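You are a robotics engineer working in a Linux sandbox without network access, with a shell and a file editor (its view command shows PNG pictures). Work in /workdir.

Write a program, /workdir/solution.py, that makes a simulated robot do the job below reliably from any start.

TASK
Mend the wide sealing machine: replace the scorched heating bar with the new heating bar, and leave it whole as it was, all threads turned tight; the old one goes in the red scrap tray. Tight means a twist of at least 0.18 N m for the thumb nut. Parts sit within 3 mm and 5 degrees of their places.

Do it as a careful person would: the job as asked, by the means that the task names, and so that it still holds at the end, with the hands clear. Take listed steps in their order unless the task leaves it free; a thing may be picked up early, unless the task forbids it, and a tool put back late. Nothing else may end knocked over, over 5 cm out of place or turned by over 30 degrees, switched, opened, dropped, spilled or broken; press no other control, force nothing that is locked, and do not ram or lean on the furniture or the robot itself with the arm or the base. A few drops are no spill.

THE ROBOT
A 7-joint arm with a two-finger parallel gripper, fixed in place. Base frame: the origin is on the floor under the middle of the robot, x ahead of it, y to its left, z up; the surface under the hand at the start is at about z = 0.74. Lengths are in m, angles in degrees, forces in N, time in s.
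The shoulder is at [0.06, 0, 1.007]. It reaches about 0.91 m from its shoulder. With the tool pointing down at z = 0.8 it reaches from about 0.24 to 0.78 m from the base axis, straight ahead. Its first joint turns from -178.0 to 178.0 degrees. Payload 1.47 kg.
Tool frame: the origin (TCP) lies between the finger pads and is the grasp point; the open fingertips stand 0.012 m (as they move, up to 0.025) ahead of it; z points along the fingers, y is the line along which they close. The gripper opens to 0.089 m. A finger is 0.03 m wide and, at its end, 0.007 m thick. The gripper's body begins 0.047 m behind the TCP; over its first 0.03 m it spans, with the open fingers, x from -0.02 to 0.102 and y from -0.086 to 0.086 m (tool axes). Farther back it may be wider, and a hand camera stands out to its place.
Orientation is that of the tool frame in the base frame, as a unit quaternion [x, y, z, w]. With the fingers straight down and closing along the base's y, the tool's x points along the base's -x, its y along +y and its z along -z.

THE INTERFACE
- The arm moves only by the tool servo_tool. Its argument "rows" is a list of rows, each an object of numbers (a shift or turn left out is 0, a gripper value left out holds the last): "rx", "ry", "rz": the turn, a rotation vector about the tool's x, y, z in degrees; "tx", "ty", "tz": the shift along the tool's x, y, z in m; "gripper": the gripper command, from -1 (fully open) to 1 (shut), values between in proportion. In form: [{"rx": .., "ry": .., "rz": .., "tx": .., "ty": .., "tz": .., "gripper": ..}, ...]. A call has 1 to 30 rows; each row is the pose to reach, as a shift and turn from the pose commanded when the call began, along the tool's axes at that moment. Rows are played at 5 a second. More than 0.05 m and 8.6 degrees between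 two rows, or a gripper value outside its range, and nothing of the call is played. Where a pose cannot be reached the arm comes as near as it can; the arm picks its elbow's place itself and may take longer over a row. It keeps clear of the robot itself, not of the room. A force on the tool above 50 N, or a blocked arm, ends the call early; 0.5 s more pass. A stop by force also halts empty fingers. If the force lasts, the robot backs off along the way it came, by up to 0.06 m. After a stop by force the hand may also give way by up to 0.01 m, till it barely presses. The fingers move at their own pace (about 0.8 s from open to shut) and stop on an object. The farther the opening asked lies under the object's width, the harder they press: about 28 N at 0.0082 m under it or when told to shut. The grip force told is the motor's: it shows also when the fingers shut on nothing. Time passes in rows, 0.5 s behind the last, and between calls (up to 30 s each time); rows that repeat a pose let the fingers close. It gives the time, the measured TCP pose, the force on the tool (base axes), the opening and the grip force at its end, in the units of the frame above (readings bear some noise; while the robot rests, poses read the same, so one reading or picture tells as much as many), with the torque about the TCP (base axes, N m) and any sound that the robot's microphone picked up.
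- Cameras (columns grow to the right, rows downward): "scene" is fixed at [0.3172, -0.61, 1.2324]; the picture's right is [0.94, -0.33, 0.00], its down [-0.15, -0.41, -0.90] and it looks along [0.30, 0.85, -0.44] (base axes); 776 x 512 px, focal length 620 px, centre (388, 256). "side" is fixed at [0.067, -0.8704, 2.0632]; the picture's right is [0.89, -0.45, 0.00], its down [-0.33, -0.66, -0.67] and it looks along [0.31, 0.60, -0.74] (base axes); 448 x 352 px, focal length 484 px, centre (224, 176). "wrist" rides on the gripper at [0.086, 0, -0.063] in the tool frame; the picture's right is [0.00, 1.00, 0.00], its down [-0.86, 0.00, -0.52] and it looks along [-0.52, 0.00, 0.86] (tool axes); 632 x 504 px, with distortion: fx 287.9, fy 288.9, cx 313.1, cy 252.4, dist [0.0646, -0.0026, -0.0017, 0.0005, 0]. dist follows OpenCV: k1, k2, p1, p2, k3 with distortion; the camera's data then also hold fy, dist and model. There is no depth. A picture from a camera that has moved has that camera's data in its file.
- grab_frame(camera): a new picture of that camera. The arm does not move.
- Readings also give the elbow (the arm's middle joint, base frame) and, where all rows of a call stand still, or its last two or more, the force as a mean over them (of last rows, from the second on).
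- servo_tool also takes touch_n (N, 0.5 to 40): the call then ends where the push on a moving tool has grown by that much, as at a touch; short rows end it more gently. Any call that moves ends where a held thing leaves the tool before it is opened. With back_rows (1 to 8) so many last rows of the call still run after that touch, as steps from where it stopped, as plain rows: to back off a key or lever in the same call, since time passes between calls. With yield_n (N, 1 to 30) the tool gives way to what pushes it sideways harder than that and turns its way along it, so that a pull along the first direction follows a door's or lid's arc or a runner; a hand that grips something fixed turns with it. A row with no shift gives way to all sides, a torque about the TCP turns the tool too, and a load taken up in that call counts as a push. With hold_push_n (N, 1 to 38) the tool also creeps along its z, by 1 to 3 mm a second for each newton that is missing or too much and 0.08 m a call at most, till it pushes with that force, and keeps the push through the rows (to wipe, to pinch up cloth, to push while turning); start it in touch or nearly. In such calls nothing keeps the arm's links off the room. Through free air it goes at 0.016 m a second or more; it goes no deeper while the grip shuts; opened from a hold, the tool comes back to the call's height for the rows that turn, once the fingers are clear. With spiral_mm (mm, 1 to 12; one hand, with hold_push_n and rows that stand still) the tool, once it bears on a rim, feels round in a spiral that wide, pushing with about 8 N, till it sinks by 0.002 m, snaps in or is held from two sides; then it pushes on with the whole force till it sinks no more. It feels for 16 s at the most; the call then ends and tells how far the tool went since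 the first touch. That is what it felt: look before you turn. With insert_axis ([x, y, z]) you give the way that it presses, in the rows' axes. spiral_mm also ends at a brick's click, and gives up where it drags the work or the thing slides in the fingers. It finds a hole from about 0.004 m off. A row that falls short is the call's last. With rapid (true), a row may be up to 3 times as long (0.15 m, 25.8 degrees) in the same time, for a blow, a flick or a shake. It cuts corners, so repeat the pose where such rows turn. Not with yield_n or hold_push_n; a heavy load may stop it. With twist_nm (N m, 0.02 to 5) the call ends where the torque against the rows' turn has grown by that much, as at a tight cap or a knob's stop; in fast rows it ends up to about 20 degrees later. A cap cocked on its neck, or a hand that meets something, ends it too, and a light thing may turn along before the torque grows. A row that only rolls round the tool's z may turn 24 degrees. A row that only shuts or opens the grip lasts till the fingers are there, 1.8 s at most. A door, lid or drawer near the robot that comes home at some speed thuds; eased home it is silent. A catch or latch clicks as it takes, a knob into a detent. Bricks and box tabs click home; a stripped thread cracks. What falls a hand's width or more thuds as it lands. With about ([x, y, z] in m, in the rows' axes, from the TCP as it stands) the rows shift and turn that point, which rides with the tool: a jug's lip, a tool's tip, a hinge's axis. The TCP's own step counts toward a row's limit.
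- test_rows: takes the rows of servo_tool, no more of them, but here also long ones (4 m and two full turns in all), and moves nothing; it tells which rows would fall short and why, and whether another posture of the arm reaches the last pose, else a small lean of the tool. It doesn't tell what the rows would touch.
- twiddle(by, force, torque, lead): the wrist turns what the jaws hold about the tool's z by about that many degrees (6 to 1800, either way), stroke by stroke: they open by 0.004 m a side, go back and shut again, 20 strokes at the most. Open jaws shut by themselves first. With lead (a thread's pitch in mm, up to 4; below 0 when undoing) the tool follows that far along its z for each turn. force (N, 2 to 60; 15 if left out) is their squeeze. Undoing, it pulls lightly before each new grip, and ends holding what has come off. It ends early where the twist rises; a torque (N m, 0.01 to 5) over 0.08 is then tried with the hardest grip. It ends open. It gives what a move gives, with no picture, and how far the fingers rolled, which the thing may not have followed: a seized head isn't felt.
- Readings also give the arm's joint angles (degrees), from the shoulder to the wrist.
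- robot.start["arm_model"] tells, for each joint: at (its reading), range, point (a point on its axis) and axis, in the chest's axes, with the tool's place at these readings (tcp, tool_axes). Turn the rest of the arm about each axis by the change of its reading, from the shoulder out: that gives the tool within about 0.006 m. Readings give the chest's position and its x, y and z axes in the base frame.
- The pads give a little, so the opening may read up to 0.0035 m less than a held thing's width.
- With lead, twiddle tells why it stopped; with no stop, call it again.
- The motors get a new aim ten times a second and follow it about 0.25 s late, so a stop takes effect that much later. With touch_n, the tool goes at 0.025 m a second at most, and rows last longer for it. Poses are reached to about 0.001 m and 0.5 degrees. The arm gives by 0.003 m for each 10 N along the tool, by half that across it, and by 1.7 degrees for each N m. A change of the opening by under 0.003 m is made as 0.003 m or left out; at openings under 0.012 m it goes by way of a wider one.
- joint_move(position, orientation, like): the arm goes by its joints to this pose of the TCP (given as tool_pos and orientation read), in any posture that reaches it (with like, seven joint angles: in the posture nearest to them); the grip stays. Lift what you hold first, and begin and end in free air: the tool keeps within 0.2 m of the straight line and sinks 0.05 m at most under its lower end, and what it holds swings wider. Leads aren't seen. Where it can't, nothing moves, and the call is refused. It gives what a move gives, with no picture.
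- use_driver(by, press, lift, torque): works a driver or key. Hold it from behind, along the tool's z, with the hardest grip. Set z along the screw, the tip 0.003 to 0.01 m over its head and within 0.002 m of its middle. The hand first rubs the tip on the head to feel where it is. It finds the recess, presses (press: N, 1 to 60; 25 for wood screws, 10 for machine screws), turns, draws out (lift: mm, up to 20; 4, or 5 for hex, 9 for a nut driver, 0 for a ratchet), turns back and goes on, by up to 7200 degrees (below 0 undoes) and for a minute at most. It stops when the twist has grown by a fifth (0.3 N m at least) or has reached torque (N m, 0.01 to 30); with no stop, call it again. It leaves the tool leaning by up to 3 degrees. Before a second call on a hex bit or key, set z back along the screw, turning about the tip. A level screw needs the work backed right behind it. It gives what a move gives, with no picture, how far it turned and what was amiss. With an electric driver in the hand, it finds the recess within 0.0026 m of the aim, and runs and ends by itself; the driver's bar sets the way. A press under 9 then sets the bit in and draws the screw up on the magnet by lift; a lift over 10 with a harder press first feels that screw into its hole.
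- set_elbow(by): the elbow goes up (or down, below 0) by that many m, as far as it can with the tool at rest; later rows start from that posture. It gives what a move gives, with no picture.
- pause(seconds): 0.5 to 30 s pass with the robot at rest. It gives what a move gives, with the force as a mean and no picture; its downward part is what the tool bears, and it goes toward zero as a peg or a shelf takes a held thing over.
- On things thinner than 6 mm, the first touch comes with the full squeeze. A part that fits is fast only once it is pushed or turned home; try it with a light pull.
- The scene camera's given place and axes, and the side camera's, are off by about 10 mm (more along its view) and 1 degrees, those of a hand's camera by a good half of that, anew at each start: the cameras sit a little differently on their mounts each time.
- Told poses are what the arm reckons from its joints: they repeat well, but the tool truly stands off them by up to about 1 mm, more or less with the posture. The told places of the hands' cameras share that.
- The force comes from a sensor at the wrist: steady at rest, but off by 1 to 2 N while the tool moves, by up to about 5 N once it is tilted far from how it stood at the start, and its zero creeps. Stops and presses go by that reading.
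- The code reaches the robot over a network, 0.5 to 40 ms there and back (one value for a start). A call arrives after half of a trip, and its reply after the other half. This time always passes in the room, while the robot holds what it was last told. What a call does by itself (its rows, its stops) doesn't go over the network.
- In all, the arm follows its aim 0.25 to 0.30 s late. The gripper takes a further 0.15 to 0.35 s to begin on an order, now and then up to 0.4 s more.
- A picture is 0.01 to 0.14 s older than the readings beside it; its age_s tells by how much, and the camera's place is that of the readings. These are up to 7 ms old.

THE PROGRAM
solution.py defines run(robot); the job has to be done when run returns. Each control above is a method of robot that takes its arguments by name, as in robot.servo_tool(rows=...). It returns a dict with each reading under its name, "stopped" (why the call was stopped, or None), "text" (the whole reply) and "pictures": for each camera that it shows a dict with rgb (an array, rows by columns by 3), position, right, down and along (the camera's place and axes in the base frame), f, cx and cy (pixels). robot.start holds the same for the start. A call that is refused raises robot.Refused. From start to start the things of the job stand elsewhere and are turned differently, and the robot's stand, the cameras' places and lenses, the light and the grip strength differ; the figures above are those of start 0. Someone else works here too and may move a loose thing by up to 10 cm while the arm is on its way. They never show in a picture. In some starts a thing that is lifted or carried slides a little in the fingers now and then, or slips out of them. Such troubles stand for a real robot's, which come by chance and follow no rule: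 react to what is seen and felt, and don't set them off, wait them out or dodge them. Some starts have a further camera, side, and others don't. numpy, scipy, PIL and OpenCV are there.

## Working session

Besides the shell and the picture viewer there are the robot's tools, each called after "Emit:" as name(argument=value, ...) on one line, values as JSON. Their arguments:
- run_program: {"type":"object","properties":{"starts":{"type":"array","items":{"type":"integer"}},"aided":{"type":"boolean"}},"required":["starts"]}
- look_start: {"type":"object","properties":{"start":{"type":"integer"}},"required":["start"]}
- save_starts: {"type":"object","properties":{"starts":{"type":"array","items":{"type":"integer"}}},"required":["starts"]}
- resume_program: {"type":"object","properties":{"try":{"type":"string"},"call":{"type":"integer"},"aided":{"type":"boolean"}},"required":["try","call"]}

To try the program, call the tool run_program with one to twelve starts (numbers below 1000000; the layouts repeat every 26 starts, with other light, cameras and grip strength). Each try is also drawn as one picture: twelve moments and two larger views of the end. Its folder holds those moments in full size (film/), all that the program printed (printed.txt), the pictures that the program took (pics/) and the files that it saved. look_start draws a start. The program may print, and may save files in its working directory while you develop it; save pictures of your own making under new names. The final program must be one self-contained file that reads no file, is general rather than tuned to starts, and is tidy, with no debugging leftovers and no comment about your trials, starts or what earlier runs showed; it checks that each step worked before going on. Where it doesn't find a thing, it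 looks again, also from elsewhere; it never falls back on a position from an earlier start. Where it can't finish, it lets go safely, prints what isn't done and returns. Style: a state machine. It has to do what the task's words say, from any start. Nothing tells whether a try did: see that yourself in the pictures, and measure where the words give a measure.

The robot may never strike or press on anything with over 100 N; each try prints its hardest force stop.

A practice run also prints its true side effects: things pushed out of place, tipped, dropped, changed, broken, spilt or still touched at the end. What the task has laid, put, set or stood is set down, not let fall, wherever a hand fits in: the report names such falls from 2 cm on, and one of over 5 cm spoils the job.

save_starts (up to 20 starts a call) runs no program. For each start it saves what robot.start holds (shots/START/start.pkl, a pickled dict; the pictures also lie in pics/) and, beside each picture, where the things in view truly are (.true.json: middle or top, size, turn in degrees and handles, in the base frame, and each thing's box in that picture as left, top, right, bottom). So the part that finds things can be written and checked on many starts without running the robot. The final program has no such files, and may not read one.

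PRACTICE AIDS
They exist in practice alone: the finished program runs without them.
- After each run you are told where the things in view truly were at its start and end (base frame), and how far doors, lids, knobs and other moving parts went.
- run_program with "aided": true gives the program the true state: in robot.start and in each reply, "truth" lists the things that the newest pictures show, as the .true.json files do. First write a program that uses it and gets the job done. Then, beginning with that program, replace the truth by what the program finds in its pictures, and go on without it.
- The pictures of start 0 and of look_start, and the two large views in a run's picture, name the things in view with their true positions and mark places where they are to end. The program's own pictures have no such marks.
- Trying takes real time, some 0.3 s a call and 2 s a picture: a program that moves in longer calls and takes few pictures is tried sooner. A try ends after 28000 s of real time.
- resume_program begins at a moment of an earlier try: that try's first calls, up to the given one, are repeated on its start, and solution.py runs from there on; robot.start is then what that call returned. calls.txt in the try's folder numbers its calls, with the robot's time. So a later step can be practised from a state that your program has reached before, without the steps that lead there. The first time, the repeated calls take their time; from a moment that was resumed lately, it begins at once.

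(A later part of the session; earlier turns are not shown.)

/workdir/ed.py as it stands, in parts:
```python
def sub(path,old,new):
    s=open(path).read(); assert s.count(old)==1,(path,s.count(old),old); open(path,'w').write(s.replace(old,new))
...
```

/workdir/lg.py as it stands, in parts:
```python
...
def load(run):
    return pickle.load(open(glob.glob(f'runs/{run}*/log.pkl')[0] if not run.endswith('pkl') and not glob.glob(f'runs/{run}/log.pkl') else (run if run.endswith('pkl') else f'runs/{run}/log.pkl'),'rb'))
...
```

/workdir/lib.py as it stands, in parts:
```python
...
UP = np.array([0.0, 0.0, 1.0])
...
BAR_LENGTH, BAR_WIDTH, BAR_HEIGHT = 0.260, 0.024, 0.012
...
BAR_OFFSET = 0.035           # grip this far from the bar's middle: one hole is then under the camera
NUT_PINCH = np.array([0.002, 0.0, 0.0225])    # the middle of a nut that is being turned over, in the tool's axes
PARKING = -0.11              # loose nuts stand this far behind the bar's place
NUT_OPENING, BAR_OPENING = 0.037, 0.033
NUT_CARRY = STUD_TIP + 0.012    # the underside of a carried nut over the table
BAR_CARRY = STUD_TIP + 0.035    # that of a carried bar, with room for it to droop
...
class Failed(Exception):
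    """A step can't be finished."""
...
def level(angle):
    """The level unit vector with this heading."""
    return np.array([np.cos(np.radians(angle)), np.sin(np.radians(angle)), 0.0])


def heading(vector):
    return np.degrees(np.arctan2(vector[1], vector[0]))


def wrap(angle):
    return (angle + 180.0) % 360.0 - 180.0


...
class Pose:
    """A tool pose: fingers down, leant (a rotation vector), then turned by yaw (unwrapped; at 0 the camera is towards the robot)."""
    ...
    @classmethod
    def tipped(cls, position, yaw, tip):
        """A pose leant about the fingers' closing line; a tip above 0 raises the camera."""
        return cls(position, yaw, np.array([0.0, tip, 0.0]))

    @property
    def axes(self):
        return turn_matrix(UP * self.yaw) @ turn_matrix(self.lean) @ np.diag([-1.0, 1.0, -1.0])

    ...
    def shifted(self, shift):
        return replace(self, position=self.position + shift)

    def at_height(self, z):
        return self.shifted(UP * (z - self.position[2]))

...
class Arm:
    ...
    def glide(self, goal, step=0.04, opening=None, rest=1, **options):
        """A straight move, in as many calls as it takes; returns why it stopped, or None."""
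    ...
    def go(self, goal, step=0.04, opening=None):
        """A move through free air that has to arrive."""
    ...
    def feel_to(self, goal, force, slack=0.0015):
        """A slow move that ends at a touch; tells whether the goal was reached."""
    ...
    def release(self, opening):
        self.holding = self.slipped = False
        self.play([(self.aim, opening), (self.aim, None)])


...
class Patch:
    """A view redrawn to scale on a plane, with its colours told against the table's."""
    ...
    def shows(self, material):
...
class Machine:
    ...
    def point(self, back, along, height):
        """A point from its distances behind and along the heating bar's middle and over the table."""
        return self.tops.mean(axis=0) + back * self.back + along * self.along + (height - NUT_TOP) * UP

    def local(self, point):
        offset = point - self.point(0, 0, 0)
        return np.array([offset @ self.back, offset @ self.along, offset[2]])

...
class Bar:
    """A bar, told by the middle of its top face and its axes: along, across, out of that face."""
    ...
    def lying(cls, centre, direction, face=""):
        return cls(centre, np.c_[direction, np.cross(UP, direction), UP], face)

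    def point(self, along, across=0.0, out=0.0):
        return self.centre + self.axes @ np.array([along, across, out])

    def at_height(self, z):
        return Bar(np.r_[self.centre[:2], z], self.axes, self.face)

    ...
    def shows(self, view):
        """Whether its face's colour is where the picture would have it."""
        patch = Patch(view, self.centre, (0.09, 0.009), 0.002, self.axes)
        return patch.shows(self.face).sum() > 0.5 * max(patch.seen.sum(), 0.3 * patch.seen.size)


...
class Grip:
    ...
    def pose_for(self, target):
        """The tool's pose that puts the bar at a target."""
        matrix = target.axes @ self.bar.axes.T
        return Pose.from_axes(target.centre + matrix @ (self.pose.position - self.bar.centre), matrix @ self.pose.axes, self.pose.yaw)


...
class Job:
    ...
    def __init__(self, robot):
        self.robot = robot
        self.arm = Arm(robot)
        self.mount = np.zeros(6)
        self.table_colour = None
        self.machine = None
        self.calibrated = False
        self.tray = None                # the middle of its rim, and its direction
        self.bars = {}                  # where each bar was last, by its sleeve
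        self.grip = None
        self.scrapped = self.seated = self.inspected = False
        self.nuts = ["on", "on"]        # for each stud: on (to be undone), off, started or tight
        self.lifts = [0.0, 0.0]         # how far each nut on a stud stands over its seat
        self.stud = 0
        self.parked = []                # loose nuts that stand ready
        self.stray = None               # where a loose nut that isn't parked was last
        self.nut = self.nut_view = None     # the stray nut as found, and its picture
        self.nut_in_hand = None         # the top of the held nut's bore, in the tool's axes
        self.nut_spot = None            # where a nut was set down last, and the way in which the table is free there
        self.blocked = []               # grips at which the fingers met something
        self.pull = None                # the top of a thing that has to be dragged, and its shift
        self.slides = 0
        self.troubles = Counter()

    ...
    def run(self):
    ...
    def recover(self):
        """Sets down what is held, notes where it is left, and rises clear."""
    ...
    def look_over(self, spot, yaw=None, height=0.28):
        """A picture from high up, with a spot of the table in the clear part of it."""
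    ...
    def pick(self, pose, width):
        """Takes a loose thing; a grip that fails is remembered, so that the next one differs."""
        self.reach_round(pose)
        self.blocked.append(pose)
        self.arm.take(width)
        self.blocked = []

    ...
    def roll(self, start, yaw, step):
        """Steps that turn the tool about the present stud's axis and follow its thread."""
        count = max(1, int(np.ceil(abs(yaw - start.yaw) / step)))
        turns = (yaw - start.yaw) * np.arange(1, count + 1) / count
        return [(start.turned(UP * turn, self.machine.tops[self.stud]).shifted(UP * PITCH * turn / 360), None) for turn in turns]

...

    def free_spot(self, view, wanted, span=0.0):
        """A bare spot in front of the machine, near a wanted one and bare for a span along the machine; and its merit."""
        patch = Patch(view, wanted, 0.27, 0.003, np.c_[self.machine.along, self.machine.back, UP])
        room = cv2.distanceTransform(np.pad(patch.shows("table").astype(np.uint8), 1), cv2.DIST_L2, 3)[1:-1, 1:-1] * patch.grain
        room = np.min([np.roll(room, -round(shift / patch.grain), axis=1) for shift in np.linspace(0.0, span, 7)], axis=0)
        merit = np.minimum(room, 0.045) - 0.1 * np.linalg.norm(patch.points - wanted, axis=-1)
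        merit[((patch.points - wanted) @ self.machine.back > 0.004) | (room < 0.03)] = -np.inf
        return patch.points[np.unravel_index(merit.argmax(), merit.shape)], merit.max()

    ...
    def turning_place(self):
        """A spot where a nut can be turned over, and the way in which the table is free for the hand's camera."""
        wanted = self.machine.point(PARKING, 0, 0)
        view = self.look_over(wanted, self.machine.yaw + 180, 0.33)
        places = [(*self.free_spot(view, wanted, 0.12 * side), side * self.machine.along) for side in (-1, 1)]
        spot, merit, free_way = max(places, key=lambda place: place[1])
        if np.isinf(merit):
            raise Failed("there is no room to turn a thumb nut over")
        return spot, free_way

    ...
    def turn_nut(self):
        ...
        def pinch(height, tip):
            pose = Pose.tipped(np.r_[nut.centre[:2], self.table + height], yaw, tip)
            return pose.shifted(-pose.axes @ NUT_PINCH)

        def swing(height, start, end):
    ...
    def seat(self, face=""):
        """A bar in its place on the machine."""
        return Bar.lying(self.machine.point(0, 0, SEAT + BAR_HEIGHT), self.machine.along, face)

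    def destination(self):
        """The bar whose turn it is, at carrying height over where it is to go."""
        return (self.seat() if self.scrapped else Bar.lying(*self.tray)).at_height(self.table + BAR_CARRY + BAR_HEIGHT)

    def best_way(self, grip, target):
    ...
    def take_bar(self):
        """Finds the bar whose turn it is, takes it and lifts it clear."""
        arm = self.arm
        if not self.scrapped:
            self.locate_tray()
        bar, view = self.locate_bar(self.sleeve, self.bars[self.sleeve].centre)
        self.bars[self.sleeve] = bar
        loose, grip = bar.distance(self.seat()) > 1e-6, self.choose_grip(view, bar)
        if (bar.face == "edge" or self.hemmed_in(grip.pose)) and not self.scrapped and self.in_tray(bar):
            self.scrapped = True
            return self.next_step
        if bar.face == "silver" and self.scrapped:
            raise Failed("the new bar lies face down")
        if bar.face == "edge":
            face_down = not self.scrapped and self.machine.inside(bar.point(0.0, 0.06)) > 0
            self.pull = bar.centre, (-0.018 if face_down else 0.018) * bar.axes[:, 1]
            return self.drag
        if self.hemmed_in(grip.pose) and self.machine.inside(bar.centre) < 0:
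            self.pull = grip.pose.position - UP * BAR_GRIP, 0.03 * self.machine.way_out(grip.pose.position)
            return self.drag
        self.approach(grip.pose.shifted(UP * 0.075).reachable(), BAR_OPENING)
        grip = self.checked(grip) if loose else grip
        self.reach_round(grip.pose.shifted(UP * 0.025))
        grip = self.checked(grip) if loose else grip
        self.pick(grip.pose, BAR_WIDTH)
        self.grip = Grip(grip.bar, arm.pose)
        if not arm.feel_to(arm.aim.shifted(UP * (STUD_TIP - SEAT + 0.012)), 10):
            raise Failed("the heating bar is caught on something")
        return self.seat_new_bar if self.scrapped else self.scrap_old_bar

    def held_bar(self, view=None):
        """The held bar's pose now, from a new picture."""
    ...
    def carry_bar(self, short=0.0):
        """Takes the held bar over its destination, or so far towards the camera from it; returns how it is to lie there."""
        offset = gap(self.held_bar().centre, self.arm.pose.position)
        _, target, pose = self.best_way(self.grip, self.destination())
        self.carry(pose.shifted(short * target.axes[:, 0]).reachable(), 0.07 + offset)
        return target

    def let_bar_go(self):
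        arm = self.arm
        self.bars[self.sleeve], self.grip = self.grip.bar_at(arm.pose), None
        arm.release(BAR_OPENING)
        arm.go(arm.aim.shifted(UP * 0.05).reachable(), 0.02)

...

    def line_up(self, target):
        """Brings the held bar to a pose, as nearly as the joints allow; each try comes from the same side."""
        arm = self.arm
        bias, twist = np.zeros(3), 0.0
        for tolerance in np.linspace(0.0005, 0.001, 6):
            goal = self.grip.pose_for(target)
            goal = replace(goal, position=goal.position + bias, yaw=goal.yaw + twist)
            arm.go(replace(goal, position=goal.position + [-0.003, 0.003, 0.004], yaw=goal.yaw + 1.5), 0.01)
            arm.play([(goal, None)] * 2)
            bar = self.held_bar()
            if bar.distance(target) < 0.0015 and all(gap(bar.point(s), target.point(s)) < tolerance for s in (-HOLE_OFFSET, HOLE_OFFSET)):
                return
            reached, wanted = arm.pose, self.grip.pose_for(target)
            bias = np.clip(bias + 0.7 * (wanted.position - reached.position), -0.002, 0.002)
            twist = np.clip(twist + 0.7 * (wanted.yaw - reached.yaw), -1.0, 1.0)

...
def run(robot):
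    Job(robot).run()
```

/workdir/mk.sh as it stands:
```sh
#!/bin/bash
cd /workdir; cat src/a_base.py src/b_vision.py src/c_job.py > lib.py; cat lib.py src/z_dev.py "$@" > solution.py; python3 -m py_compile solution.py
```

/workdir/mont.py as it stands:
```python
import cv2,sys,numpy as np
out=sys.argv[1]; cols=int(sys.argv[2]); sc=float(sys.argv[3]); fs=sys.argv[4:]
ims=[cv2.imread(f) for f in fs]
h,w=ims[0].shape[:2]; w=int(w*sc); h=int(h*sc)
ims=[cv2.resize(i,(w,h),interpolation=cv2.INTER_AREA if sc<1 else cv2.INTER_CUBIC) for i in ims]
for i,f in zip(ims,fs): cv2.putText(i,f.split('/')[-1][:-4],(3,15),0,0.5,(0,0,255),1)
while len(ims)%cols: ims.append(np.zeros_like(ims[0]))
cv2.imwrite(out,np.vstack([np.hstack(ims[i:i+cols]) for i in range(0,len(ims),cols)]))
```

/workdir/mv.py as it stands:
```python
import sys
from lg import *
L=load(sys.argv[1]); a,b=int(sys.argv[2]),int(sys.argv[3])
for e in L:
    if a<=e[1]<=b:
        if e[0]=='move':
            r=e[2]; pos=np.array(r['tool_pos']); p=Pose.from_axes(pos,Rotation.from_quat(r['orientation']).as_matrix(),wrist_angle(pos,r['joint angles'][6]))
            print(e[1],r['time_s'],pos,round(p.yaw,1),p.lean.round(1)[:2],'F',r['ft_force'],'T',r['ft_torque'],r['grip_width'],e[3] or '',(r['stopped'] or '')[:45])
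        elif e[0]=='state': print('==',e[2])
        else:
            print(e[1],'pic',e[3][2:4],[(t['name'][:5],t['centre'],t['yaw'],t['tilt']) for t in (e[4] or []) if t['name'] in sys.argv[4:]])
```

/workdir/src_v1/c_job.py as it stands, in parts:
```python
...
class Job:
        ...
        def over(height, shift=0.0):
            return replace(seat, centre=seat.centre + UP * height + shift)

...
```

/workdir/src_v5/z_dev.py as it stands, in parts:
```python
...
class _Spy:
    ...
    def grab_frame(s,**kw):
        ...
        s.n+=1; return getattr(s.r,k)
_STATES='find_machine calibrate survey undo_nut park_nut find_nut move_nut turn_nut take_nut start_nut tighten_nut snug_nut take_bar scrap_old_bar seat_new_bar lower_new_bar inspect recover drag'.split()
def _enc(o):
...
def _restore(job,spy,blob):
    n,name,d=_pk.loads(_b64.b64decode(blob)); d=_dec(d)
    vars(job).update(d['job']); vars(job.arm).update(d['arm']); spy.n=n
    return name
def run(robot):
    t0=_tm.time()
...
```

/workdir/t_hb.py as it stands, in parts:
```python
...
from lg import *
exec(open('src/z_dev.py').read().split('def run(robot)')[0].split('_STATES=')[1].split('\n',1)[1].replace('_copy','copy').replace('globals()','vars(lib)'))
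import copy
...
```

View /workdir/v/m.png

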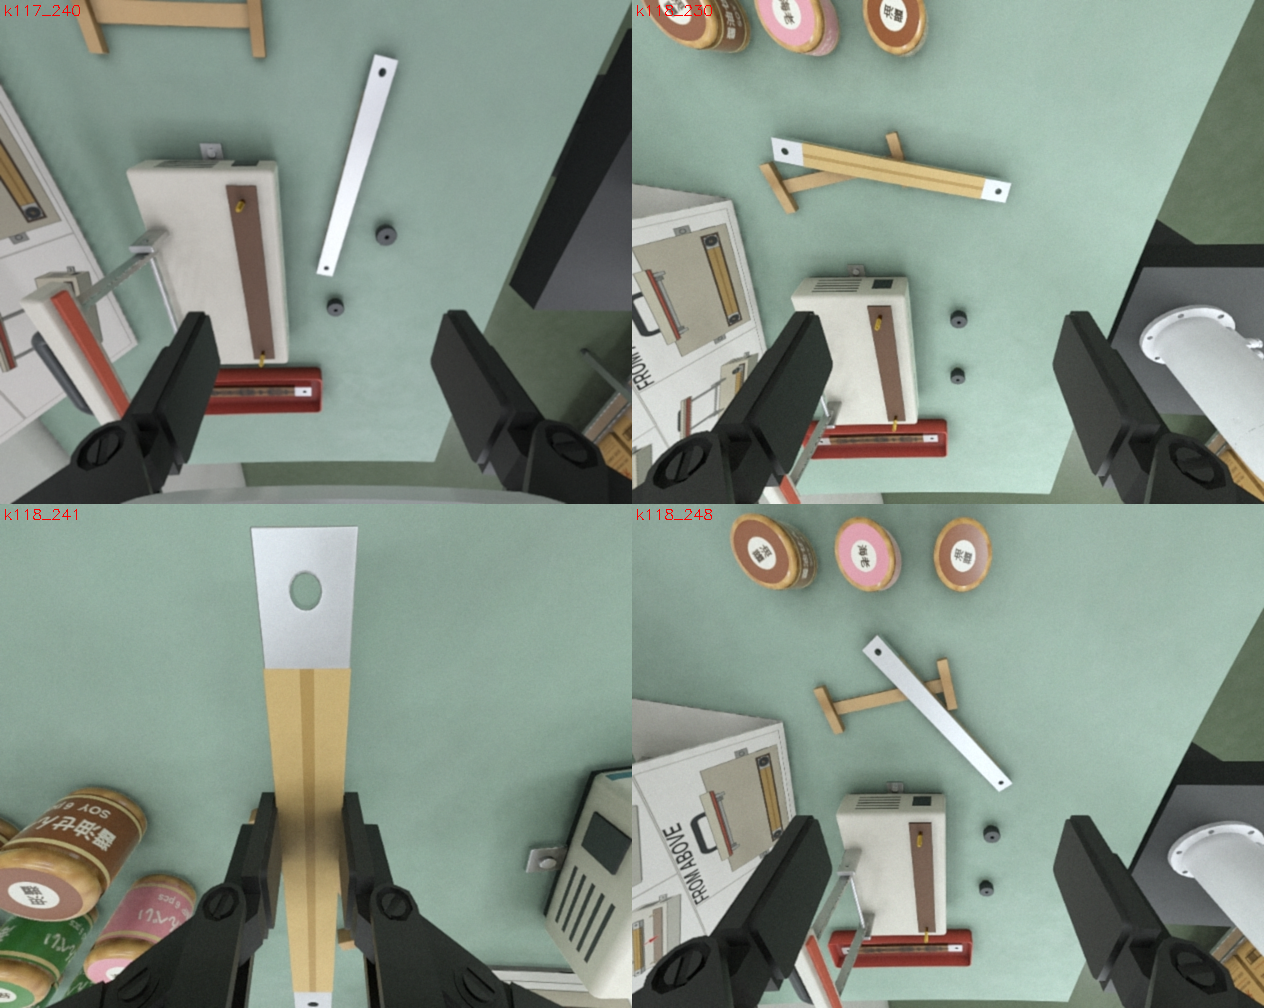

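```bash
cd /workdir; python3 - <<'E'
import glob,re,collections
tot=collections.Counter(); n=0
for f in sorted(glob.glob('runs/*_start*/printed.txt')):
    t=open(f).read().splitlines()
    whole=any('Done' in l or 'Not done' in l for l in t)
    if not whole: continue
    n+=1
    ev=[]
    for i,l in enumerate(t):
        if 'left the fingers' in l and not (i and t[i-1].startswith('DROP')): ev.append(l.split(':')[0]); tot[l.split(':')[0]]+=1
    if ev: print(f,ev,[l[:20] for l in t if 'one:' in l])
print(n,tot)
E
```

```text
runs/014_start0/printed.txt ['take_bar', 'take_bar'] ['Not done: the new ba']
runs/015_start0/printed.txt ['take_bar'] ['Done: the old bar is']
runs/017_start9/printed.txt ['park_nut', 'start_nut'] ['Done: the old bar is']
runs/020_start20/printed.txt ['seat_new_bar'] ['Not done: the new ba']
runs/022_start102/printed.txt ['seat_new_bar'] ['Done: the old bar is']
runs/022_start105/printed.txt ['park_nut'] ['Done: the old bar is']
runs/022_start110/printed.txt ['take_bar'] ['Not done: the old ba']
runs/026_start102/printed.txt ['park_nut'] ['Done: the old bar is']
runs/026_start105/printed.txt ['take_bar', 'take_bar'] ['Not done: both thumb']
runs/026_start110/printed.txt ['take_bar', 'take_bar', 'seat_new_bar'] ['Not done: both thumb']
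runs/027_start203/printed.txt ['park_nut'] ['Not done: the old ba']
runs/027_start207/printed.txt ['scrap_old_bar'] ['Done: the old bar is']
runs/029_start229/printed.txt ['scrap_old_bar'] ['Done: the old bar is']
runs/029_start231/printed.txt ['take_bar'] ['Done: the old bar is']
runs/029_start232/printed.txt ['park_nut'] ['Done: the old bar is']
runs/029_start233/printed.txt ['park_nut', 'take_bar', 'scrap_old_bar'] ['Done: the old bar is']
runs/030_start113/printed.txt ['park_nut', 'start_nut'] ['Done: the old bar is']
runs/030_start118/printed.txt ['seat_new_bar'] ['Not done: the new ba']
105 Counter({'take_bar': 10, 'park_nut': 7, 'seat_new_bar': 4, 'scrap_old_bar': 3, 'start_nut': 2})
```

```bash
cd /workdir; cp -r src src_v6; cat rs.py ed.py hk_stop.py; cat lg.py | head -30
```

```text
# rs.py RUN CALL[:state] ... : builds a dev solution that restores the job's state at those moments
import sys,pickle,base64,os
from lg import load
blobs={}
for spec in sys.argv[1:]:
    run,n,*name=spec.split(':'); L=load(run)
    e=[e for e in L if e[0]=='state' and e[1]==int(n) and (not name or e[2]==name[0])][-1]
    r=e[3]['arm']['reply']; key=(round(float(r['time_s']),1),tuple(round(float(x),3) for x in r['tool_pos']))
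    blobs[key]=base64.b64encode(pickle.dumps((e[1],e[2],e[3]))).decode(); print(run,e[1],e[2],key)
open('/tmp/rs_extra.py','w').write(f'''
_BLOBS={blobs!r}
_HOOK=lambda job,spy:None
def _dev(job,spy):
    r=spy.start
    key=min(_BLOBS,key=lambda k:abs(k[0]-r.get('time_s',k[0]))*0.01+np.linalg.norm(np.array(k[1])-r.get('tool_pos',k[1])))
    _first(job,_restore(job,spy,_BLOBS[key])); _HOOK(job,spy)
    job.run()
''')
os.system('./mk.sh /tmp/rs_extra.py '+os.environ.get('EXTRA',''))
def sub(path,old,new):
    s=open(path).read(); assert s.count(old)==1,(path,s.count(old),old); open(path,'w').write(s.replace(old,new))
A,B,C='src/a_base.py','src/b_vision.py','src/c_job.py'

def _HOOK(job,spy):
    job.arm.slipped=not job.arm.holding
    key=lambda:(job.scrapped,job.seated,job.nuts.count('tight')); k0=key(); ns=job.next_step
    def next_step():
        return ns() if key()==k0 else None
    job.next_step=next_step
_LIMIT=420
import pickle,cv2,numpy as np,glob,importlib
import lib
from lib import *
np.set_printoptions(suppress=True,linewidth=200)
def load(run):
    return pickle.load(open(glob.glob(f'runs/{run}*/log.pkl')[0] if not run.endswith('pkl') and not glob.glob(f'runs/{run}/log.pkl') else (run if run.endswith('pkl') else f'runs/{run}/log.pkl'),'rb'))
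def view(e):
    p=dict(e[2]); p['rgb']=cv2.imdecode(p['png'],1)
    return View(p,e[5],e[6])
def pose_before(L,e):
    last=None
    for x in L:
        if x is e: break
        if x[0]=='move': last=x[2]
    pos=np.array(last['tool_pos']); 
    return Pose.from_axes(pos,Rotation.from_quat(last['orientation']).as_matrix(),wrist_angle(pos,last['joint angles'][6]))
def save(v,name):
    cv2.imwrite(name,v.rgb[...,::-1].astype(np.uint8))
```

```bash
cd /workdir; python3 - <<'E'
from ed import *
sub(A,'''PARKING = -0.11              # loose nuts stand this far behind the bar's place
''','''BAR_PIVOT, END_OFFSET = 0.020, 0.09    # a bar that is being turned over pivots so far ahead of the TCP, and from its middle
PARKING, BENCH = -0.11, -0.17    # so far behind the bar's place loose nuts stand, and a bar is turned over
''')
sub(C,'''        self.grip = None
        self.scrapped =''','''        self.grip = None
        self.bench = None               # where the new bar is to be turned over, if it lies face down
        self.scrapped =''')
sub(C,'''    def free_spot(self, view, wanted, span=0.0):
        """A bare spot in front of the machine, near a wanted one and bare for a span along the machine; and its merit."""
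        patch = Patch(view, wanted, 0.27, 0.003, np.c_[self.machine.along, self.machine.back, UP])
        room = cv2.distanceTransform(np.pad(patch.shows("table").astype(np.uint8), 1), cv2.DIST_L2, 3)[1:-1, 1:-1] * patch.grain
        room = np.min([np.roll(room, -round(shift / patch.grain), axis=1) for shift in np.linspace(0.0, span, 7)], axis=0)
''','''    def free_spot(self, view, wanted, span=(0.0, 0.0), but_for=None):
        """A spot in front of the machine, near a wanted one, bare (but for a bar) over a span along the machine; and its merit."""
        patch = Patch(view, wanted, 0.27, 0.003, np.c_[self.machine.along, self.machine.back, UP])
        bare = patch.shows("table").astype(np.uint8)
        if but_for:
            bare[(abs((patch.points - but_for.centre) @ but_for.axes[:, :2]) < [0.15, 0.03]).all(axis=-1)] = 1
        room = cv2.distanceTransform(np.pad(bare, 1), cv2.DIST_L2, 3)[1:-1, 1:-1] * patch.grain
        room = np.min([np.roll(room, -round(shift / patch.grain), axis=1) for shift in np.linspace(*span, 7)], axis=0)
''')
sub(C,'''self.free_spot(view, wanted, 0.12 * side)''','''self.free_spot(view, wanted, (0.0, 0.12 * side))''')
sub(C,'''        return (self.seat() if self.scrapped else Bar.lying(*self.tray)).at_height(self.table + BAR_CARRY + BAR_HEIGHT)
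''','''        place = self.bench or (self.seat() if self.scrapped else Bar.lying(*self.tray))
        return place.at_height(self.table + BAR_CARRY + BAR_HEIGHT)

    def bench_for(self, bar):
        """A place in front of the machine where a bar can be turned over."""
        view = self.look_over(self.machine.point(PARKING, 0, 0), self.machine.yaw + 180, 0.33)
        spot, merit = self.free_spot(view, self.machine.point(BENCH, 0, 0), (-BAR_LENGTH / 2, BAR_LENGTH / 2), bar)
        if np.isinf(merit):
            raise Failed("there is no room to turn the new bar over")
        return Bar.lying(spot + UP * BAR_HEIGHT, self.machine.along)
''')
sub(C,'''        self.bars[self.sleeve] = bar
        loose, grip =''','''        self.bars[self.sleeve] = bar
        self.bench = self.bench_for(bar) if bar.face == "silver" and self.scrapped else None
        loose, grip =''')
sub(C,'''        if bar.face == "silver" and self.scrapped:
            raise Failed("the new bar lies face down")
''','')
sub(C,'''        return self.seat_new_bar if self.scrapped else self.scrap_old_bar
''','''        if self.bench:
            return self.lay_out_bar
        return self.seat_new_bar if self.scrapped else self.scrap_old_bar
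''')
sub(C,'''    def line_up(self, target):''','''    def lay_out_bar(self):
        """Lays the face-down bar where it can be turned over."""
        self.troubles["the new bar has to be turned over"] += 1
        target = self.carry_bar()
        self.held_bar()
        rest = self.grip.pose_for(target.at_height(self.bench.centre[2]))
        self.arm.go(rest.shifted(UP * 0.025), 0.02)
        if not self.arm.feel_to(rest.shifted(-UP * 0.003), 5, slack=0.01):
            raise Failed("the new bar doesn't go down on the table")
        self.let_bar_go()
        return self.turn_bar

    def turn_bar(self):
        """Holds the bar by one end, stands it on the other, and lays it down the other way up; it pivots in the pads."""
        arm, bar = self.arm, self.bars["gold"]
        lever, way = BAR_LENGTH / 2 + END_OFFSET, level(heading(bar.axes[:, 0]))

        def pinch(along, height, tip):
            pose = Pose.tipped(np.r_[bar.point(along)[:2], self.table + height], arm.aim.yaw + wrap(heading(-way) - arm.aim.yaw), tip)
            return pose.shifted(-BAR_PIVOT * pose.axes[:, 2])

        arm.go(pinch(END_OFFSET, 0.05, -15))
        self.pick(pinch(END_OFFSET, 0.011, -15), BAR_WIDTH)
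        arm.go(pinch(END_OFFSET, lever + 0.03, -15), 0.02)
        arm.go(pinch(END_OFFSET, lever + 0.03, 75))
        if not arm.glide(arm.aim.shifted(-UP * 0.06), 0.004, touch_n=4):
            raise Failed("the new bar doesn't stand on its end")
        for _ in range(3):
            arm.glide(arm.aim.shifted(-0.055 * way), 0.002, hold_push_n=6, insert_axis=(-UP @ arm.aim.axes).tolist())
        arm.go(pinch(-END_OFFSET, 0.06, 0), 0.01)
        arm.feel_to(pinch(-END_OFFSET, 0.005, 0), 8)
        arm.release(BAR_OPENING)
        arm.go(arm.aim.shifted(UP * 0.05), 0.02)
        return self.next_step

    def line_up(self, target):''')
sub('src/z_dev.py',"inspect recover drag'","inspect recover drag lay_out_bar turn_bar'")
E
cat > hk_flip.py <<'E'

def _HOOK(job,spy):
    job.arm.slipped=False
    def stop(): return None
    job.seat_new_bar=stop
    orig=spy.servo_tool
    def servo(**kw):
        L=orig(**kw)
        if spy.line[-1].startswith('turn_bar'):
            spy.grab_frame(camera='wrist'); S=spy.r.grab_frame(camera='scene'); spy.n+=1
        return L
    spy.servo_tool=servo
_LIMIT=600
E
EXTRA=hk_flip.py python3 rs.py 030_start117:237 030_start118:245
```

```text
030_start117 237 take_bar (474.8, (0.474, -0.005, 0.98))
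030_start118 245 take_bar (481.0, (0.461, -0.268, 0.98))
```

Emit:
resume_program(try="030_start117", call=237, aided=true)

```text
start 117: the program ran to its end; ended at 514 s after 14 calls; force stops 0; side effects: seal bar is still touched; seal bar old was dropped, not set down; picture: runs/031_start117/film.png
truly, at the start (base frame, m): new heating bar middle [0.553, -0.064, 0.746], turned -169.0 degrees; thumb nut middle [0.58, 0.248, 0.817], turned -90.0 degrees; thumb nut middle [0.58, 0.012, 0.817], turned -90.0 degrees; scorched heating bar middle [0.58, 0.13, 0.801], turned -90.0 degrees; scrap tray top [0.64, 0.4, 0.744], turned -90.0 degrees; press bar middle [0.699, 0.13, 0.908], turned to 100.0 degrees (shut 0.0, open 100.0); bar rest middle [0.63, -0.145, 0.746], turned 0.0 degrees; soy cracker pack middle [0.529, -0.303, 0.767], turned -16.0 degrees; shrimp cracker pack middle [0.61, -0.303, 0.767], turned 95.0 degrees
truly, at the end (base frame, m): new heating bar middle [0.461, 0.014, 0.782], turned -103.0 degrees; thumb nut middle [0.471, 0.2, 0.75], turned -114.0 degrees; thumb nut middle [0.409, 0.076, 0.75], turned -19.0 degrees; scorched heating bar middle [0.64, 0.401, 0.75], turned -1.0 degrees; scrap tray top [0.64, 0.4, 0.744], turned -90.0 degrees; bar rest middle [0.63, -0.145, 0.746], turned 0.0 degrees; press bar middle [0.699, 0.13, 0.908], turned to 100.0 degrees (shut 0.0, open 100.0); soy cracker pack middle [0.529, -0.303, 0.767], turned -16.0 degrees; shrimp cracker pack middle [0.61, -0.303, 0.767], turned 95.0 degrees; red scrap tray middle [0.64, 0.4, 0.754], turned -90.0 degrees; soy cracker pack middle [0.691, -0.303, 0.767], turned -154.0 degrees; leaflet middle [0.9, 0.074, 0.873], turned -88.0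 degrees
truly, parts that move: press bar turns from 0 (shut) to 100 (open) degrees: 100 at the start, 100 to 100 on the way, 100 at the end
Traceback (most recent call last):
  File "solution.py", line 1734, in run
    _dev(job,spy)
    ~~~~^^^^^^^^^
  File "solution.py", line 1754, in _dev
    job.run()
    ~~~~~~~^^
  File "solution.py", line 849, in run
    state = state()
  File "solution.py", line 1730, in g
    return f(*a,**k)
  File "solution.py", line 1586, in lay_out_bar
    self.troubles["the new bar has to be turned over"] += 1
    ~~~~~~~~~~~~~^^^^^^^^^^^^^^^^^^^^^^^^^^^^^^^^^^^^^
KeyError: 'the new bar has to be turned over'

real 57 calls 251 sim 514.1
```

```bash
cd /workdir; python3 - <<'E'
from ed import *
sub('src/z_dev.py',"spy.n=n\n    return name","spy.n=n; job.troubles=Counter()\n    return name")
E
EXTRA=hk_flip.py python3 rs.py 030_start117:237 030_start118:245
```

```text
030_start117 237 take_bar (474.8, (0.474, -0.005, 0.98))
030_start118 245 take_bar (481.0, (0.461, -0.268, 0.98))
```

Emit:
resume_program(try="030_start117", call=237, aided=true)

```text
start 117: the program ran to its end; ended at 596 s after 75 calls; force stops 0; side effects: seal bar is still touched; seal bar old was dropped, not set down; picture: runs/032_start117/film.png
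truly, at the start (base frame, m): new heating bar middle [0.553, -0.064, 0.746], turned -169.0 degrees; thumb nut middle [0.58, 0.248, 0.817], turned -90.0 degrees; thumb nut middle [0.58, 0.012, 0.817], turned -90.0 degrees; scorched heating bar middle [0.58, 0.13, 0.801], turned -90.0 degrees; scrap tray top [0.64, 0.4, 0.744], turned -90.0 degrees; press bar middle [0.699, 0.13, 0.908], turned to 100.0 degrees (shut 0.0, open 100.0); bar rest middle [0.63, -0.145, 0.746], turned 0.0 degrees; soy cracker pack middle [0.529, -0.303, 0.767], turned -16.0 degrees; shrimp cracker pack middle [0.61, -0.303, 0.767], turned 95.0 degrees
truly, at the end (base frame, m): new heating bar middle [0.348, 0.142, 0.782], turned 90.0 degrees; thumb nut middle [0.471, 0.2, 0.75], turned -114.0 degrees; thumb nut middle [0.409, 0.076, 0.75], turned -19.0 degrees; scorched heating bar middle [0.64, 0.401, 0.75], turned -1.0 degrees; scrap tray top [0.64, 0.4, 0.744], turned -90.0 degrees; press bar middle [0.699, 0.13, 0.908], turned to 100.0 degrees (shut 0.0, open 100.0); bar rest middle [0.63, -0.145, 0.746], turned 0.0 degrees; red scrap tray middle [0.64, 0.4, 0.754], turned -90.0 degrees
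truly, parts that move: press bar turns from 0 (shut) to 100 (open) degrees: 100 at the start, 100 to 100 on the way, 100 at the end
real 230 calls 312 sim 596.3
```

```bash
cd /workdir; cat runs/032_start117/states.txt; python3 mv.py 032_start117 250 312 "new heating bar" | cut -c1-200 | sed "s/\['[a-z_]*', '[a-z_]*'\]//"; ls runs/032_start117/pics | grep scene | tr '\n' ' '
```

```text
take_bar@237 lay_out_bar@251 turn_bar@259 take_bar@298
250 512.7 [0.4686 0.0473 0.766 ] 257.7 [-0.1 -0.2] F [0.2, 0.0, -0.8] T [0.21, -0.03, 0.0] 0.0239  
251 515.5 [0.4685 0.0473 0.8023] 257.7 [-0.1 -0.1] F [0.2, 0.0, -2.4] T [0.07, 0.02, 0.0] 0.0239 {'touch_n': 10} 
== lay_out_bar
252 pic  [('new h', [0.461, 0.013, 0.782], -102.0, 180)]
253 517.5 [0.4679 0.0476 0.8822] 257.7 [-0.1 -0.1] F [0.6, 0.2, -2.4] T [0.04, 0.06, 0.0] 0.0239  
254 519.7 [0.3466 0.1647 0.8811] 269.9 [ 0.  -0.6] F [0.4, 0.1, -2.4] T [0.05, 0.05, 0.0] 0.0239  
255 pic  [('new h', [0.346, 0.13, 0.861], -90.0, 180)]
256 521.5 [0.3465 0.165  0.7926] 270.0 [-0.3  0. ] F [0.2, -0.2, -2.4] T [0.1, 0.04, 0.0] 0.0239  
257 523.7 [0.3466 0.1654 0.7659] 270.0 [-0.2 -0.1] F [0.3, 0.1, -1.7] T [0.08, 0.02, -0.01] 0.0239 {'touch_n': 5} 
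258 525.5 [0.3464 0.1654 0.7659] 270.0 [-0.3  0. ] F [0.2, 0.0, -0.3] T [0.01, 0.04, 0.0] 0.0336  
259 526.8 [0.3464 0.1653 0.8154] 270.0 [-0.2  0. ] F [0.2, -0.2, -1.0] T [0.03, 0.02, 0.0] 0.0336  
== turn_bar
260 528.0 [0.3473 0.2258 0.8096] 269.9 [  0.1 -15. ] F [0.4, 0.1, -0.8] T [-0.04, 0.05, -0.02] 0.0336  
261 pic  [('new h', [0.346, 0.131, 0.746], -90.0, 180)]
263 530.8 [0.3474 0.2259 0.77  ] 269.9 [  0.1 -14.9] F [0.5, 0.1, -0.6] T [-0.04, 0.06, -0.02] 0.0336 {'touch_n': 6} 
264 pic  [('new h', [0.346, 0.131, 0.746], -90.0, 180)]
266 532.4 [0.3473 0.2259 0.7699] 269.8 [  0.1 -14.9] F [0.3, -0.1, -0.8] T [-0.01, 0.03, -0.02] 0.0239  
267 pic  [('new h', [0.347, 0.131, 0.746], -90.0, 180)]
269 535.6 [0.3472 0.2259 1.0094] 270.0 [ -0.  -14.8] F [0.3, 0.0, -2.4] T [0.14, 0.02, -0.02] 0.0239  
270 pic  [('new h', [0.347, 0.131, 0.985], -90.0, 180)]
272 538.8 [0.3472 0.2008 0.9947] 270.0 [ 0.  74.5] F [0.4, -1.0, -2.4] T [0.12, 0.01, 0.07] 0.0239  
273 pic  [('new h', [0.347, 0.224, 0.899], -110.0, 91)]
275 541.3 [0.3472 0.2004 0.9653] 269.9 [-0.2 75.1] F [0.2, -0.7, -0.6] T [0.16, 0.01, 0.06] 0.0239 {'touch_n': 4} stopped in row 10: the force on the tool chan
276 pic  [('new h', [0.347, 0.224, 0.87], -169.0, 90)]
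278 547.7 [0.347  0.1466 0.9637] 270.0 [-0.1 76. ] F [0.7, 1.1, 3.2] T [0.58, -0.02, 0.08] 0.0239 {'hold_push_n': 6, 'insert_axis': [-0.9664497997189565, 0.0031044811945851827, 0.25683680970550465]} 
279 pic  [('new h', [0.347, 0.182, 0.87], 90.0, 83)]
281 554.1 [0.3473 0.0905 0.9529] 269.9 [-0.2 75.6] F [0.2, 0.0, 2.1] T [0.41, 0.05, 0.13] 0.0239 {'hold_push_n': 6, 'insert_axis': [-0.9704696550075563, 0.0011142016705021419, 0.2412206609396303]} 
282 pic  [('new h', [0.347, 0.147, 0.864], 90.0, 70)]
284 560.5 [0.3475 0.0346 0.9354] 269.9 [-0.2 75.4] F [0.1, -1.5, 1.5] T [0.36, 0.02, 0.08] 0.0239 {'hold_push_n': 6, 'insert_axis': [-0.9684579380772403, 0.0031036467849724536, 0.249157760368433]} 
285 pic  [('new h', [0.347, 0.108, 0.855], 90.0, 59)]
287 563.7 [0.3473 0.04   0.8194] 269.9 [-0.   0.2] F [0.5, -0.5, -0.3] T [0.2, 0.04, -0.02] 0.0239  
288 pic  [('new h', [0.347, 0.141, 0.776], 90.0, 13)]
290 567.3 [0.3477 0.0401 0.7652] 269.9 [0. 0.] F [-0.6, -0.6, 3.9] T [0.2, 0.13, 0.02] 0.0239 {'touch_n': 8} 
291 pic  [('new h', [0.348, 0.142, 0.747], 90.0, 0)]
293 568.7 [0.3474 0.0401 0.7648] 269.8 [ 0.1 -0.4] F [1.0, 0.7, 1.5] T [0.04, 0.0, -0.03] 0.0336  
294 pic  [('new h', [0.348, 0.142, 0.746], 90.0, 0)]
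296 570.1 [0.3467 0.0403 0.8142] 270.0 [ 0.2 -0.5] F [0.3, -0.1, -0.7] T [0.02, 0.04, 0.0] 0.0336  
297 pic  [('new h', [0.348, 0.142, 0.746], 90.0, 0)]
== take_bar
299 572.1 [0.347  0.0413 1.0189] 270.0 [ 0.2 -0.5] F [0.1, 0.2, -0.6] T [-0.03, 0.01, 0.0] 0.0336  
300 574.0 [0.3464 0.1614 1.019 ] 270.2 [-0.  -0.2] F [0.5, -0.3, -0.2] T [0.05, 0.08, -0.01] 0.0888  
301 pic  [('new h', [0.348, 0.142, 0.746], 90.0, 0)]
302 580.4 [0.3484 0.1076 0.9792] 89.9 [ 0.1 -0.1] F [0.2, 0.2, -0.3] T [-0.02, 0.03, 0.0] 0.0331  
303 582.0 [0.3477 0.1089 1.0994] 90.0 [-0.   0.3] F [0.6, 0.3, -0.7] T [-0.04, 0.09, 0.0] 0.0331  
304 583.5 [0.3481 0.1085 1.0994] 89.8 [-0.   0.5] F [0.2, 0.1, -0.5] T [-0.02, 0.02, 0.0] 0.0331 {'joint': 1} 
305 584.8 [0.3478 0.1081 0.9797] 90.0 [0.2 0. ] F [0.3, 0.2, -0.5] T [-0.02, 0.05, 0.0] 0.0331  
306 586.4 [0.3473 0.1081 0.8422] 90.2 [-0.  -0.2] F [0.5, 0.1, -0.3] T [0.0, 0.07, 0.0] 0.0331  
307 pic  [('new h', [0.348, 0.142, 0.746], 90.0, 0)]
308 589.9 [0.348  0.1084 0.7909] 90.2 [-0.1 -0.2] F [0.4, 0.2, -0.6] T [-0.02, 0.06, 0.01] 0.0331 {'touch_n': 6} 
309 pic  [('new h', [0.348, 0.142, 0.746], 90.0, 0)]
310 592.1 [0.3482 0.1085 0.7667] 90.2 [-0.1 -0.2] F [0.2, -0.1, -0.6] T [0.01, 0.03, 0.0] 0.0331 {'touch_n': 6} 
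311 593.5 [0.348  0.1084 0.7668] 90.3 [-0.1 -0.2] F [-0.6, 0.0, 1.4] T [-0.13, 0.04, 0.0] 0.0239  
312 596.3 [0.3481 0.1081 0.8028] 90.2 [-0.1 -0.1] F [0.2, 0.1, -2.1] T [-0.07, 0.02, 0.0] 0.0239 {'touch_n': 10} 
307_scene.json 307_scene.png 310_scene.json 310_scene.png 313_scene.json 313_scene.png 316_scene.json 316_scene.png 319_scene.json 319_scene.png 322_scene.json 322_scene.png 325_scene.json 325_scene.png 328_scene.json 328_scene.png 331_scene.json 331_scene.png 334_scene.json 334_scene.png 337_scene.json 337_scene.png 340_scene.json 340_scene.png 343_scene.json 343_scene.png 
```

```bash
cd /workdir; d=runs/032_start117/pics; python3 mont.py v/m.png 3 0.55 $d/313_scene.png $d/319_scene.png $d/322_scene.png $d/331_scene.png $d/334_scene.png $d/343_scene.png
```

```text
(no output)
```

View /workdir/v/m.png

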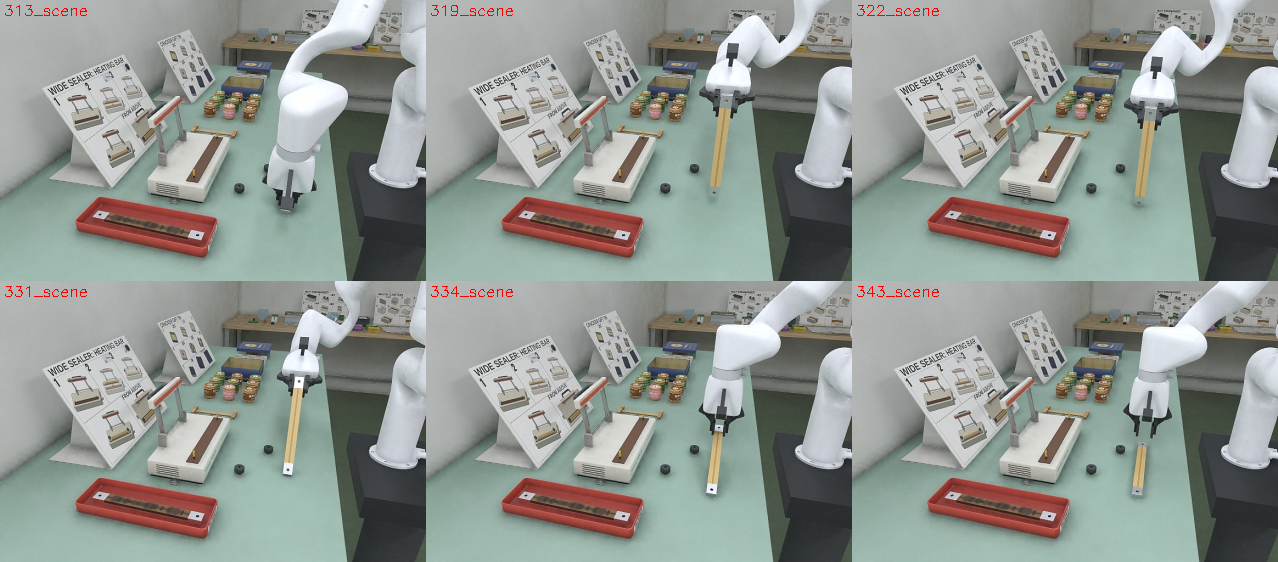

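```bash
cd /workdir; python3 - <<'E'
from ed import *
sub(A,'''    def tipped(cls, position, yaw, tip):
        """A pose leant about the fingers' closing line; a tip above 0 raises the camera."""
        return cls(position, yaw, np.array([0.0, tip, 0.0]))
''','''    def tipped(cls, position, yaw, tip, point=(0.0, 0.0, 0.0)):
        """A pose leant about the fingers' closing line, with a point of the tool at a position; a tip above 0 raises the camera."""
        pose = cls(position, yaw, np.array([0.0, tip, 0.0]))
        return pose.shifted(-pose.axes @ point)
''')
sub(A,'''NUT_PINCH = np.array([0.002, 0.0, 0.0225])    # the middle of a nut that is being turned over, in the tool's axes
BAR_PIVOT, END_OFFSET = 0.020, 0.09    # a bar that is being turned over pivots so far ahead of the TCP, and from its middle
''','''END_OFFSET = 0.09            # and this far from it to turn the bar over
NUT_PINCH, BAR_PINCH = (0.002, 0.0, 0.0225), (0.0, 0.0, 0.020)    # about these points of the tool the parts are turned over
''')
sub(C,'''            pose = Pose.tipped(np.r_[nut.centre[:2], self.table + height], yaw, tip)
            return pose.shifted(-pose.axes @ NUT_PINCH)
''','''            return Pose.tipped(np.r_[nut.centre[:2], self.table + height], yaw, tip, NUT_PINCH)
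''')
sub(C,'''        arm, bar = self.arm, self.bars["gold"]
        lever, way = BAR_LENGTH / 2 + END_OFFSET, level(heading(bar.axes[:, 0]))

        def pinch(along, height, tip):
            pose = Pose.tipped(np.r_[bar.point(along)[:2], self.table + height], arm.aim.yaw + wrap(heading(-way) - arm.aim.yaw), tip)
            return pose.shifted(-BAR_PIVOT * pose.axes[:, 2])

        arm.go(pinch(END_OFFSET, 0.05, -15))
        self.pick(pinch(END_OFFSET, 0.011, -15), BAR_WIDTH)
        arm.go(pinch(END_OFFSET, lever + 0.03, -15), 0.02)
        arm.go(pinch(END_OFFSET, lever + 0.03, 75))
        if not arm.glide(arm.aim.shifted(-UP * 0.06), 0.004, touch_n=4):
            raise Failed("the new bar doesn't stand on its end")
        for _ in range(3):
            arm.glide(arm.aim.shifted(-0.055 * way), 0.002, hold_push_n=6, insert_axis=(-UP @ arm.aim.axes).tolist())
''','''        arm, bar, yaw = self.arm, self.bars["gold"], self.arm.aim.yaw
        hanging = END_OFFSET + BAR_LENGTH / 2 + 0.03

        def pinch(along, height, tip):
            return Pose.tipped(np.r_[bar.point(along)[:2], self.table + height], yaw, tip, BAR_PINCH)

        arm.go(pinch(END_OFFSET, 0.05, -15))
        self.pick(pinch(END_OFFSET, 0.011, -15), BAR_WIDTH)
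        arm.go(pinch(END_OFFSET, hanging, -15), 0.02)
        arm.go(pinch(END_OFFSET, hanging, 75))
        if not arm.glide(arm.aim.shifted(-UP * 0.06), 0.004, touch_n=4):
            raise Failed("the new bar doesn't stand on its end")
        for _ in range(3):
            arm.glide(arm.aim.shifted(0.055 * level(yaw)), 0.002, hold_push_n=10, insert_axis=(-UP @ arm.aim.axes).tolist())
''')
E
cat > z_flip.py <<'E'

_LIMIT=900
def _dev(job,spy):
    sv=job.survey; tb=job.take_bar; st={'n':0}
    def survey():
        r=sv(); job.scrapped=True; job.nuts=['off','off']; job.parked=[job.machine.point(-0.11,s,0.02) for s in(-0.07,0.07)]
        return r
    survey.__name__='survey'; job.survey=survey
    cg=job.choose_grip
    def choose_grip(view,bar):
        if st['n']==0: job.bench=job.bench_for(bar)
        st['n']+=1; print('face',bar.face,bar.centre.round(3),job.bench and job.machine.local(job.bench.centre).round(3))
        return cg(view,bar)
    job.choose_grip=choose_grip
    def stop():
        job.recover()
    job.seat_new_bar=stop
    job.run()
E
./mk.sh z_flip.py; python3 - <<'E'
import glob,json
for s in range(26):
    for f in glob.glob(f'/workdir/shots/{s}/pics/*scene*.true.json')[:1]:
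        d=json.load(open(f)); T=d if isinstance(d,list) else d.get('things',d)
        print(s,[(t['centre'][:2],t['yaw']) for t in T if 'scorched' in t['name']],end='; ')
E
```

```text
0 [([0.53, 0.08], -90.0)]; 1 [([0.53, 0.08], -90.0)]; 2 [([0.53, 0.03], -90.0)]; 3 [([0.53, 0.03], -90.0)]; 4 [([0.63, -0.02], -90.0)]; 5 [([0.63, 0.18], -90.0)]; 6 [([0.53, 0.08], -90.0)]; 7 [([0.63, 0.18], -90.0)]; 8 [([0.63, 0.18], -90.0)]; 9 [([0.58, 0.08], -90.0)]; 10 [([0.53, 0.03], -90.0)]; 11 [([0.58, -0.02], -90.0)]; 12 [([0.53, 0.03], -90.0)]; 13 [([0.58, 0.13], -90.0)]; 14 [([0.53, 0.03], -90.0)]; 15 [([0.53, 0.13], -90.0)]; 16 [([0.53, 0.08], -90.0)]; 17 [([0.53, 0.13], -90.0)]; 18 [([0.53, 0.03], -90.0)]; 19 [([0.53, 0.13], -90.0)]; 20 [([0.63, 0.08], -90.0)]; 21 [([0.53, -0.02], -90.0)]; 22 [([0.53, 0.03], -90.0)]; 23 [([0.63, 0.18], -90.0)]; 24 [([0.63, -0.02], -90.0)]; 25 [([0.63, 0.08], -90.0)]; 
```

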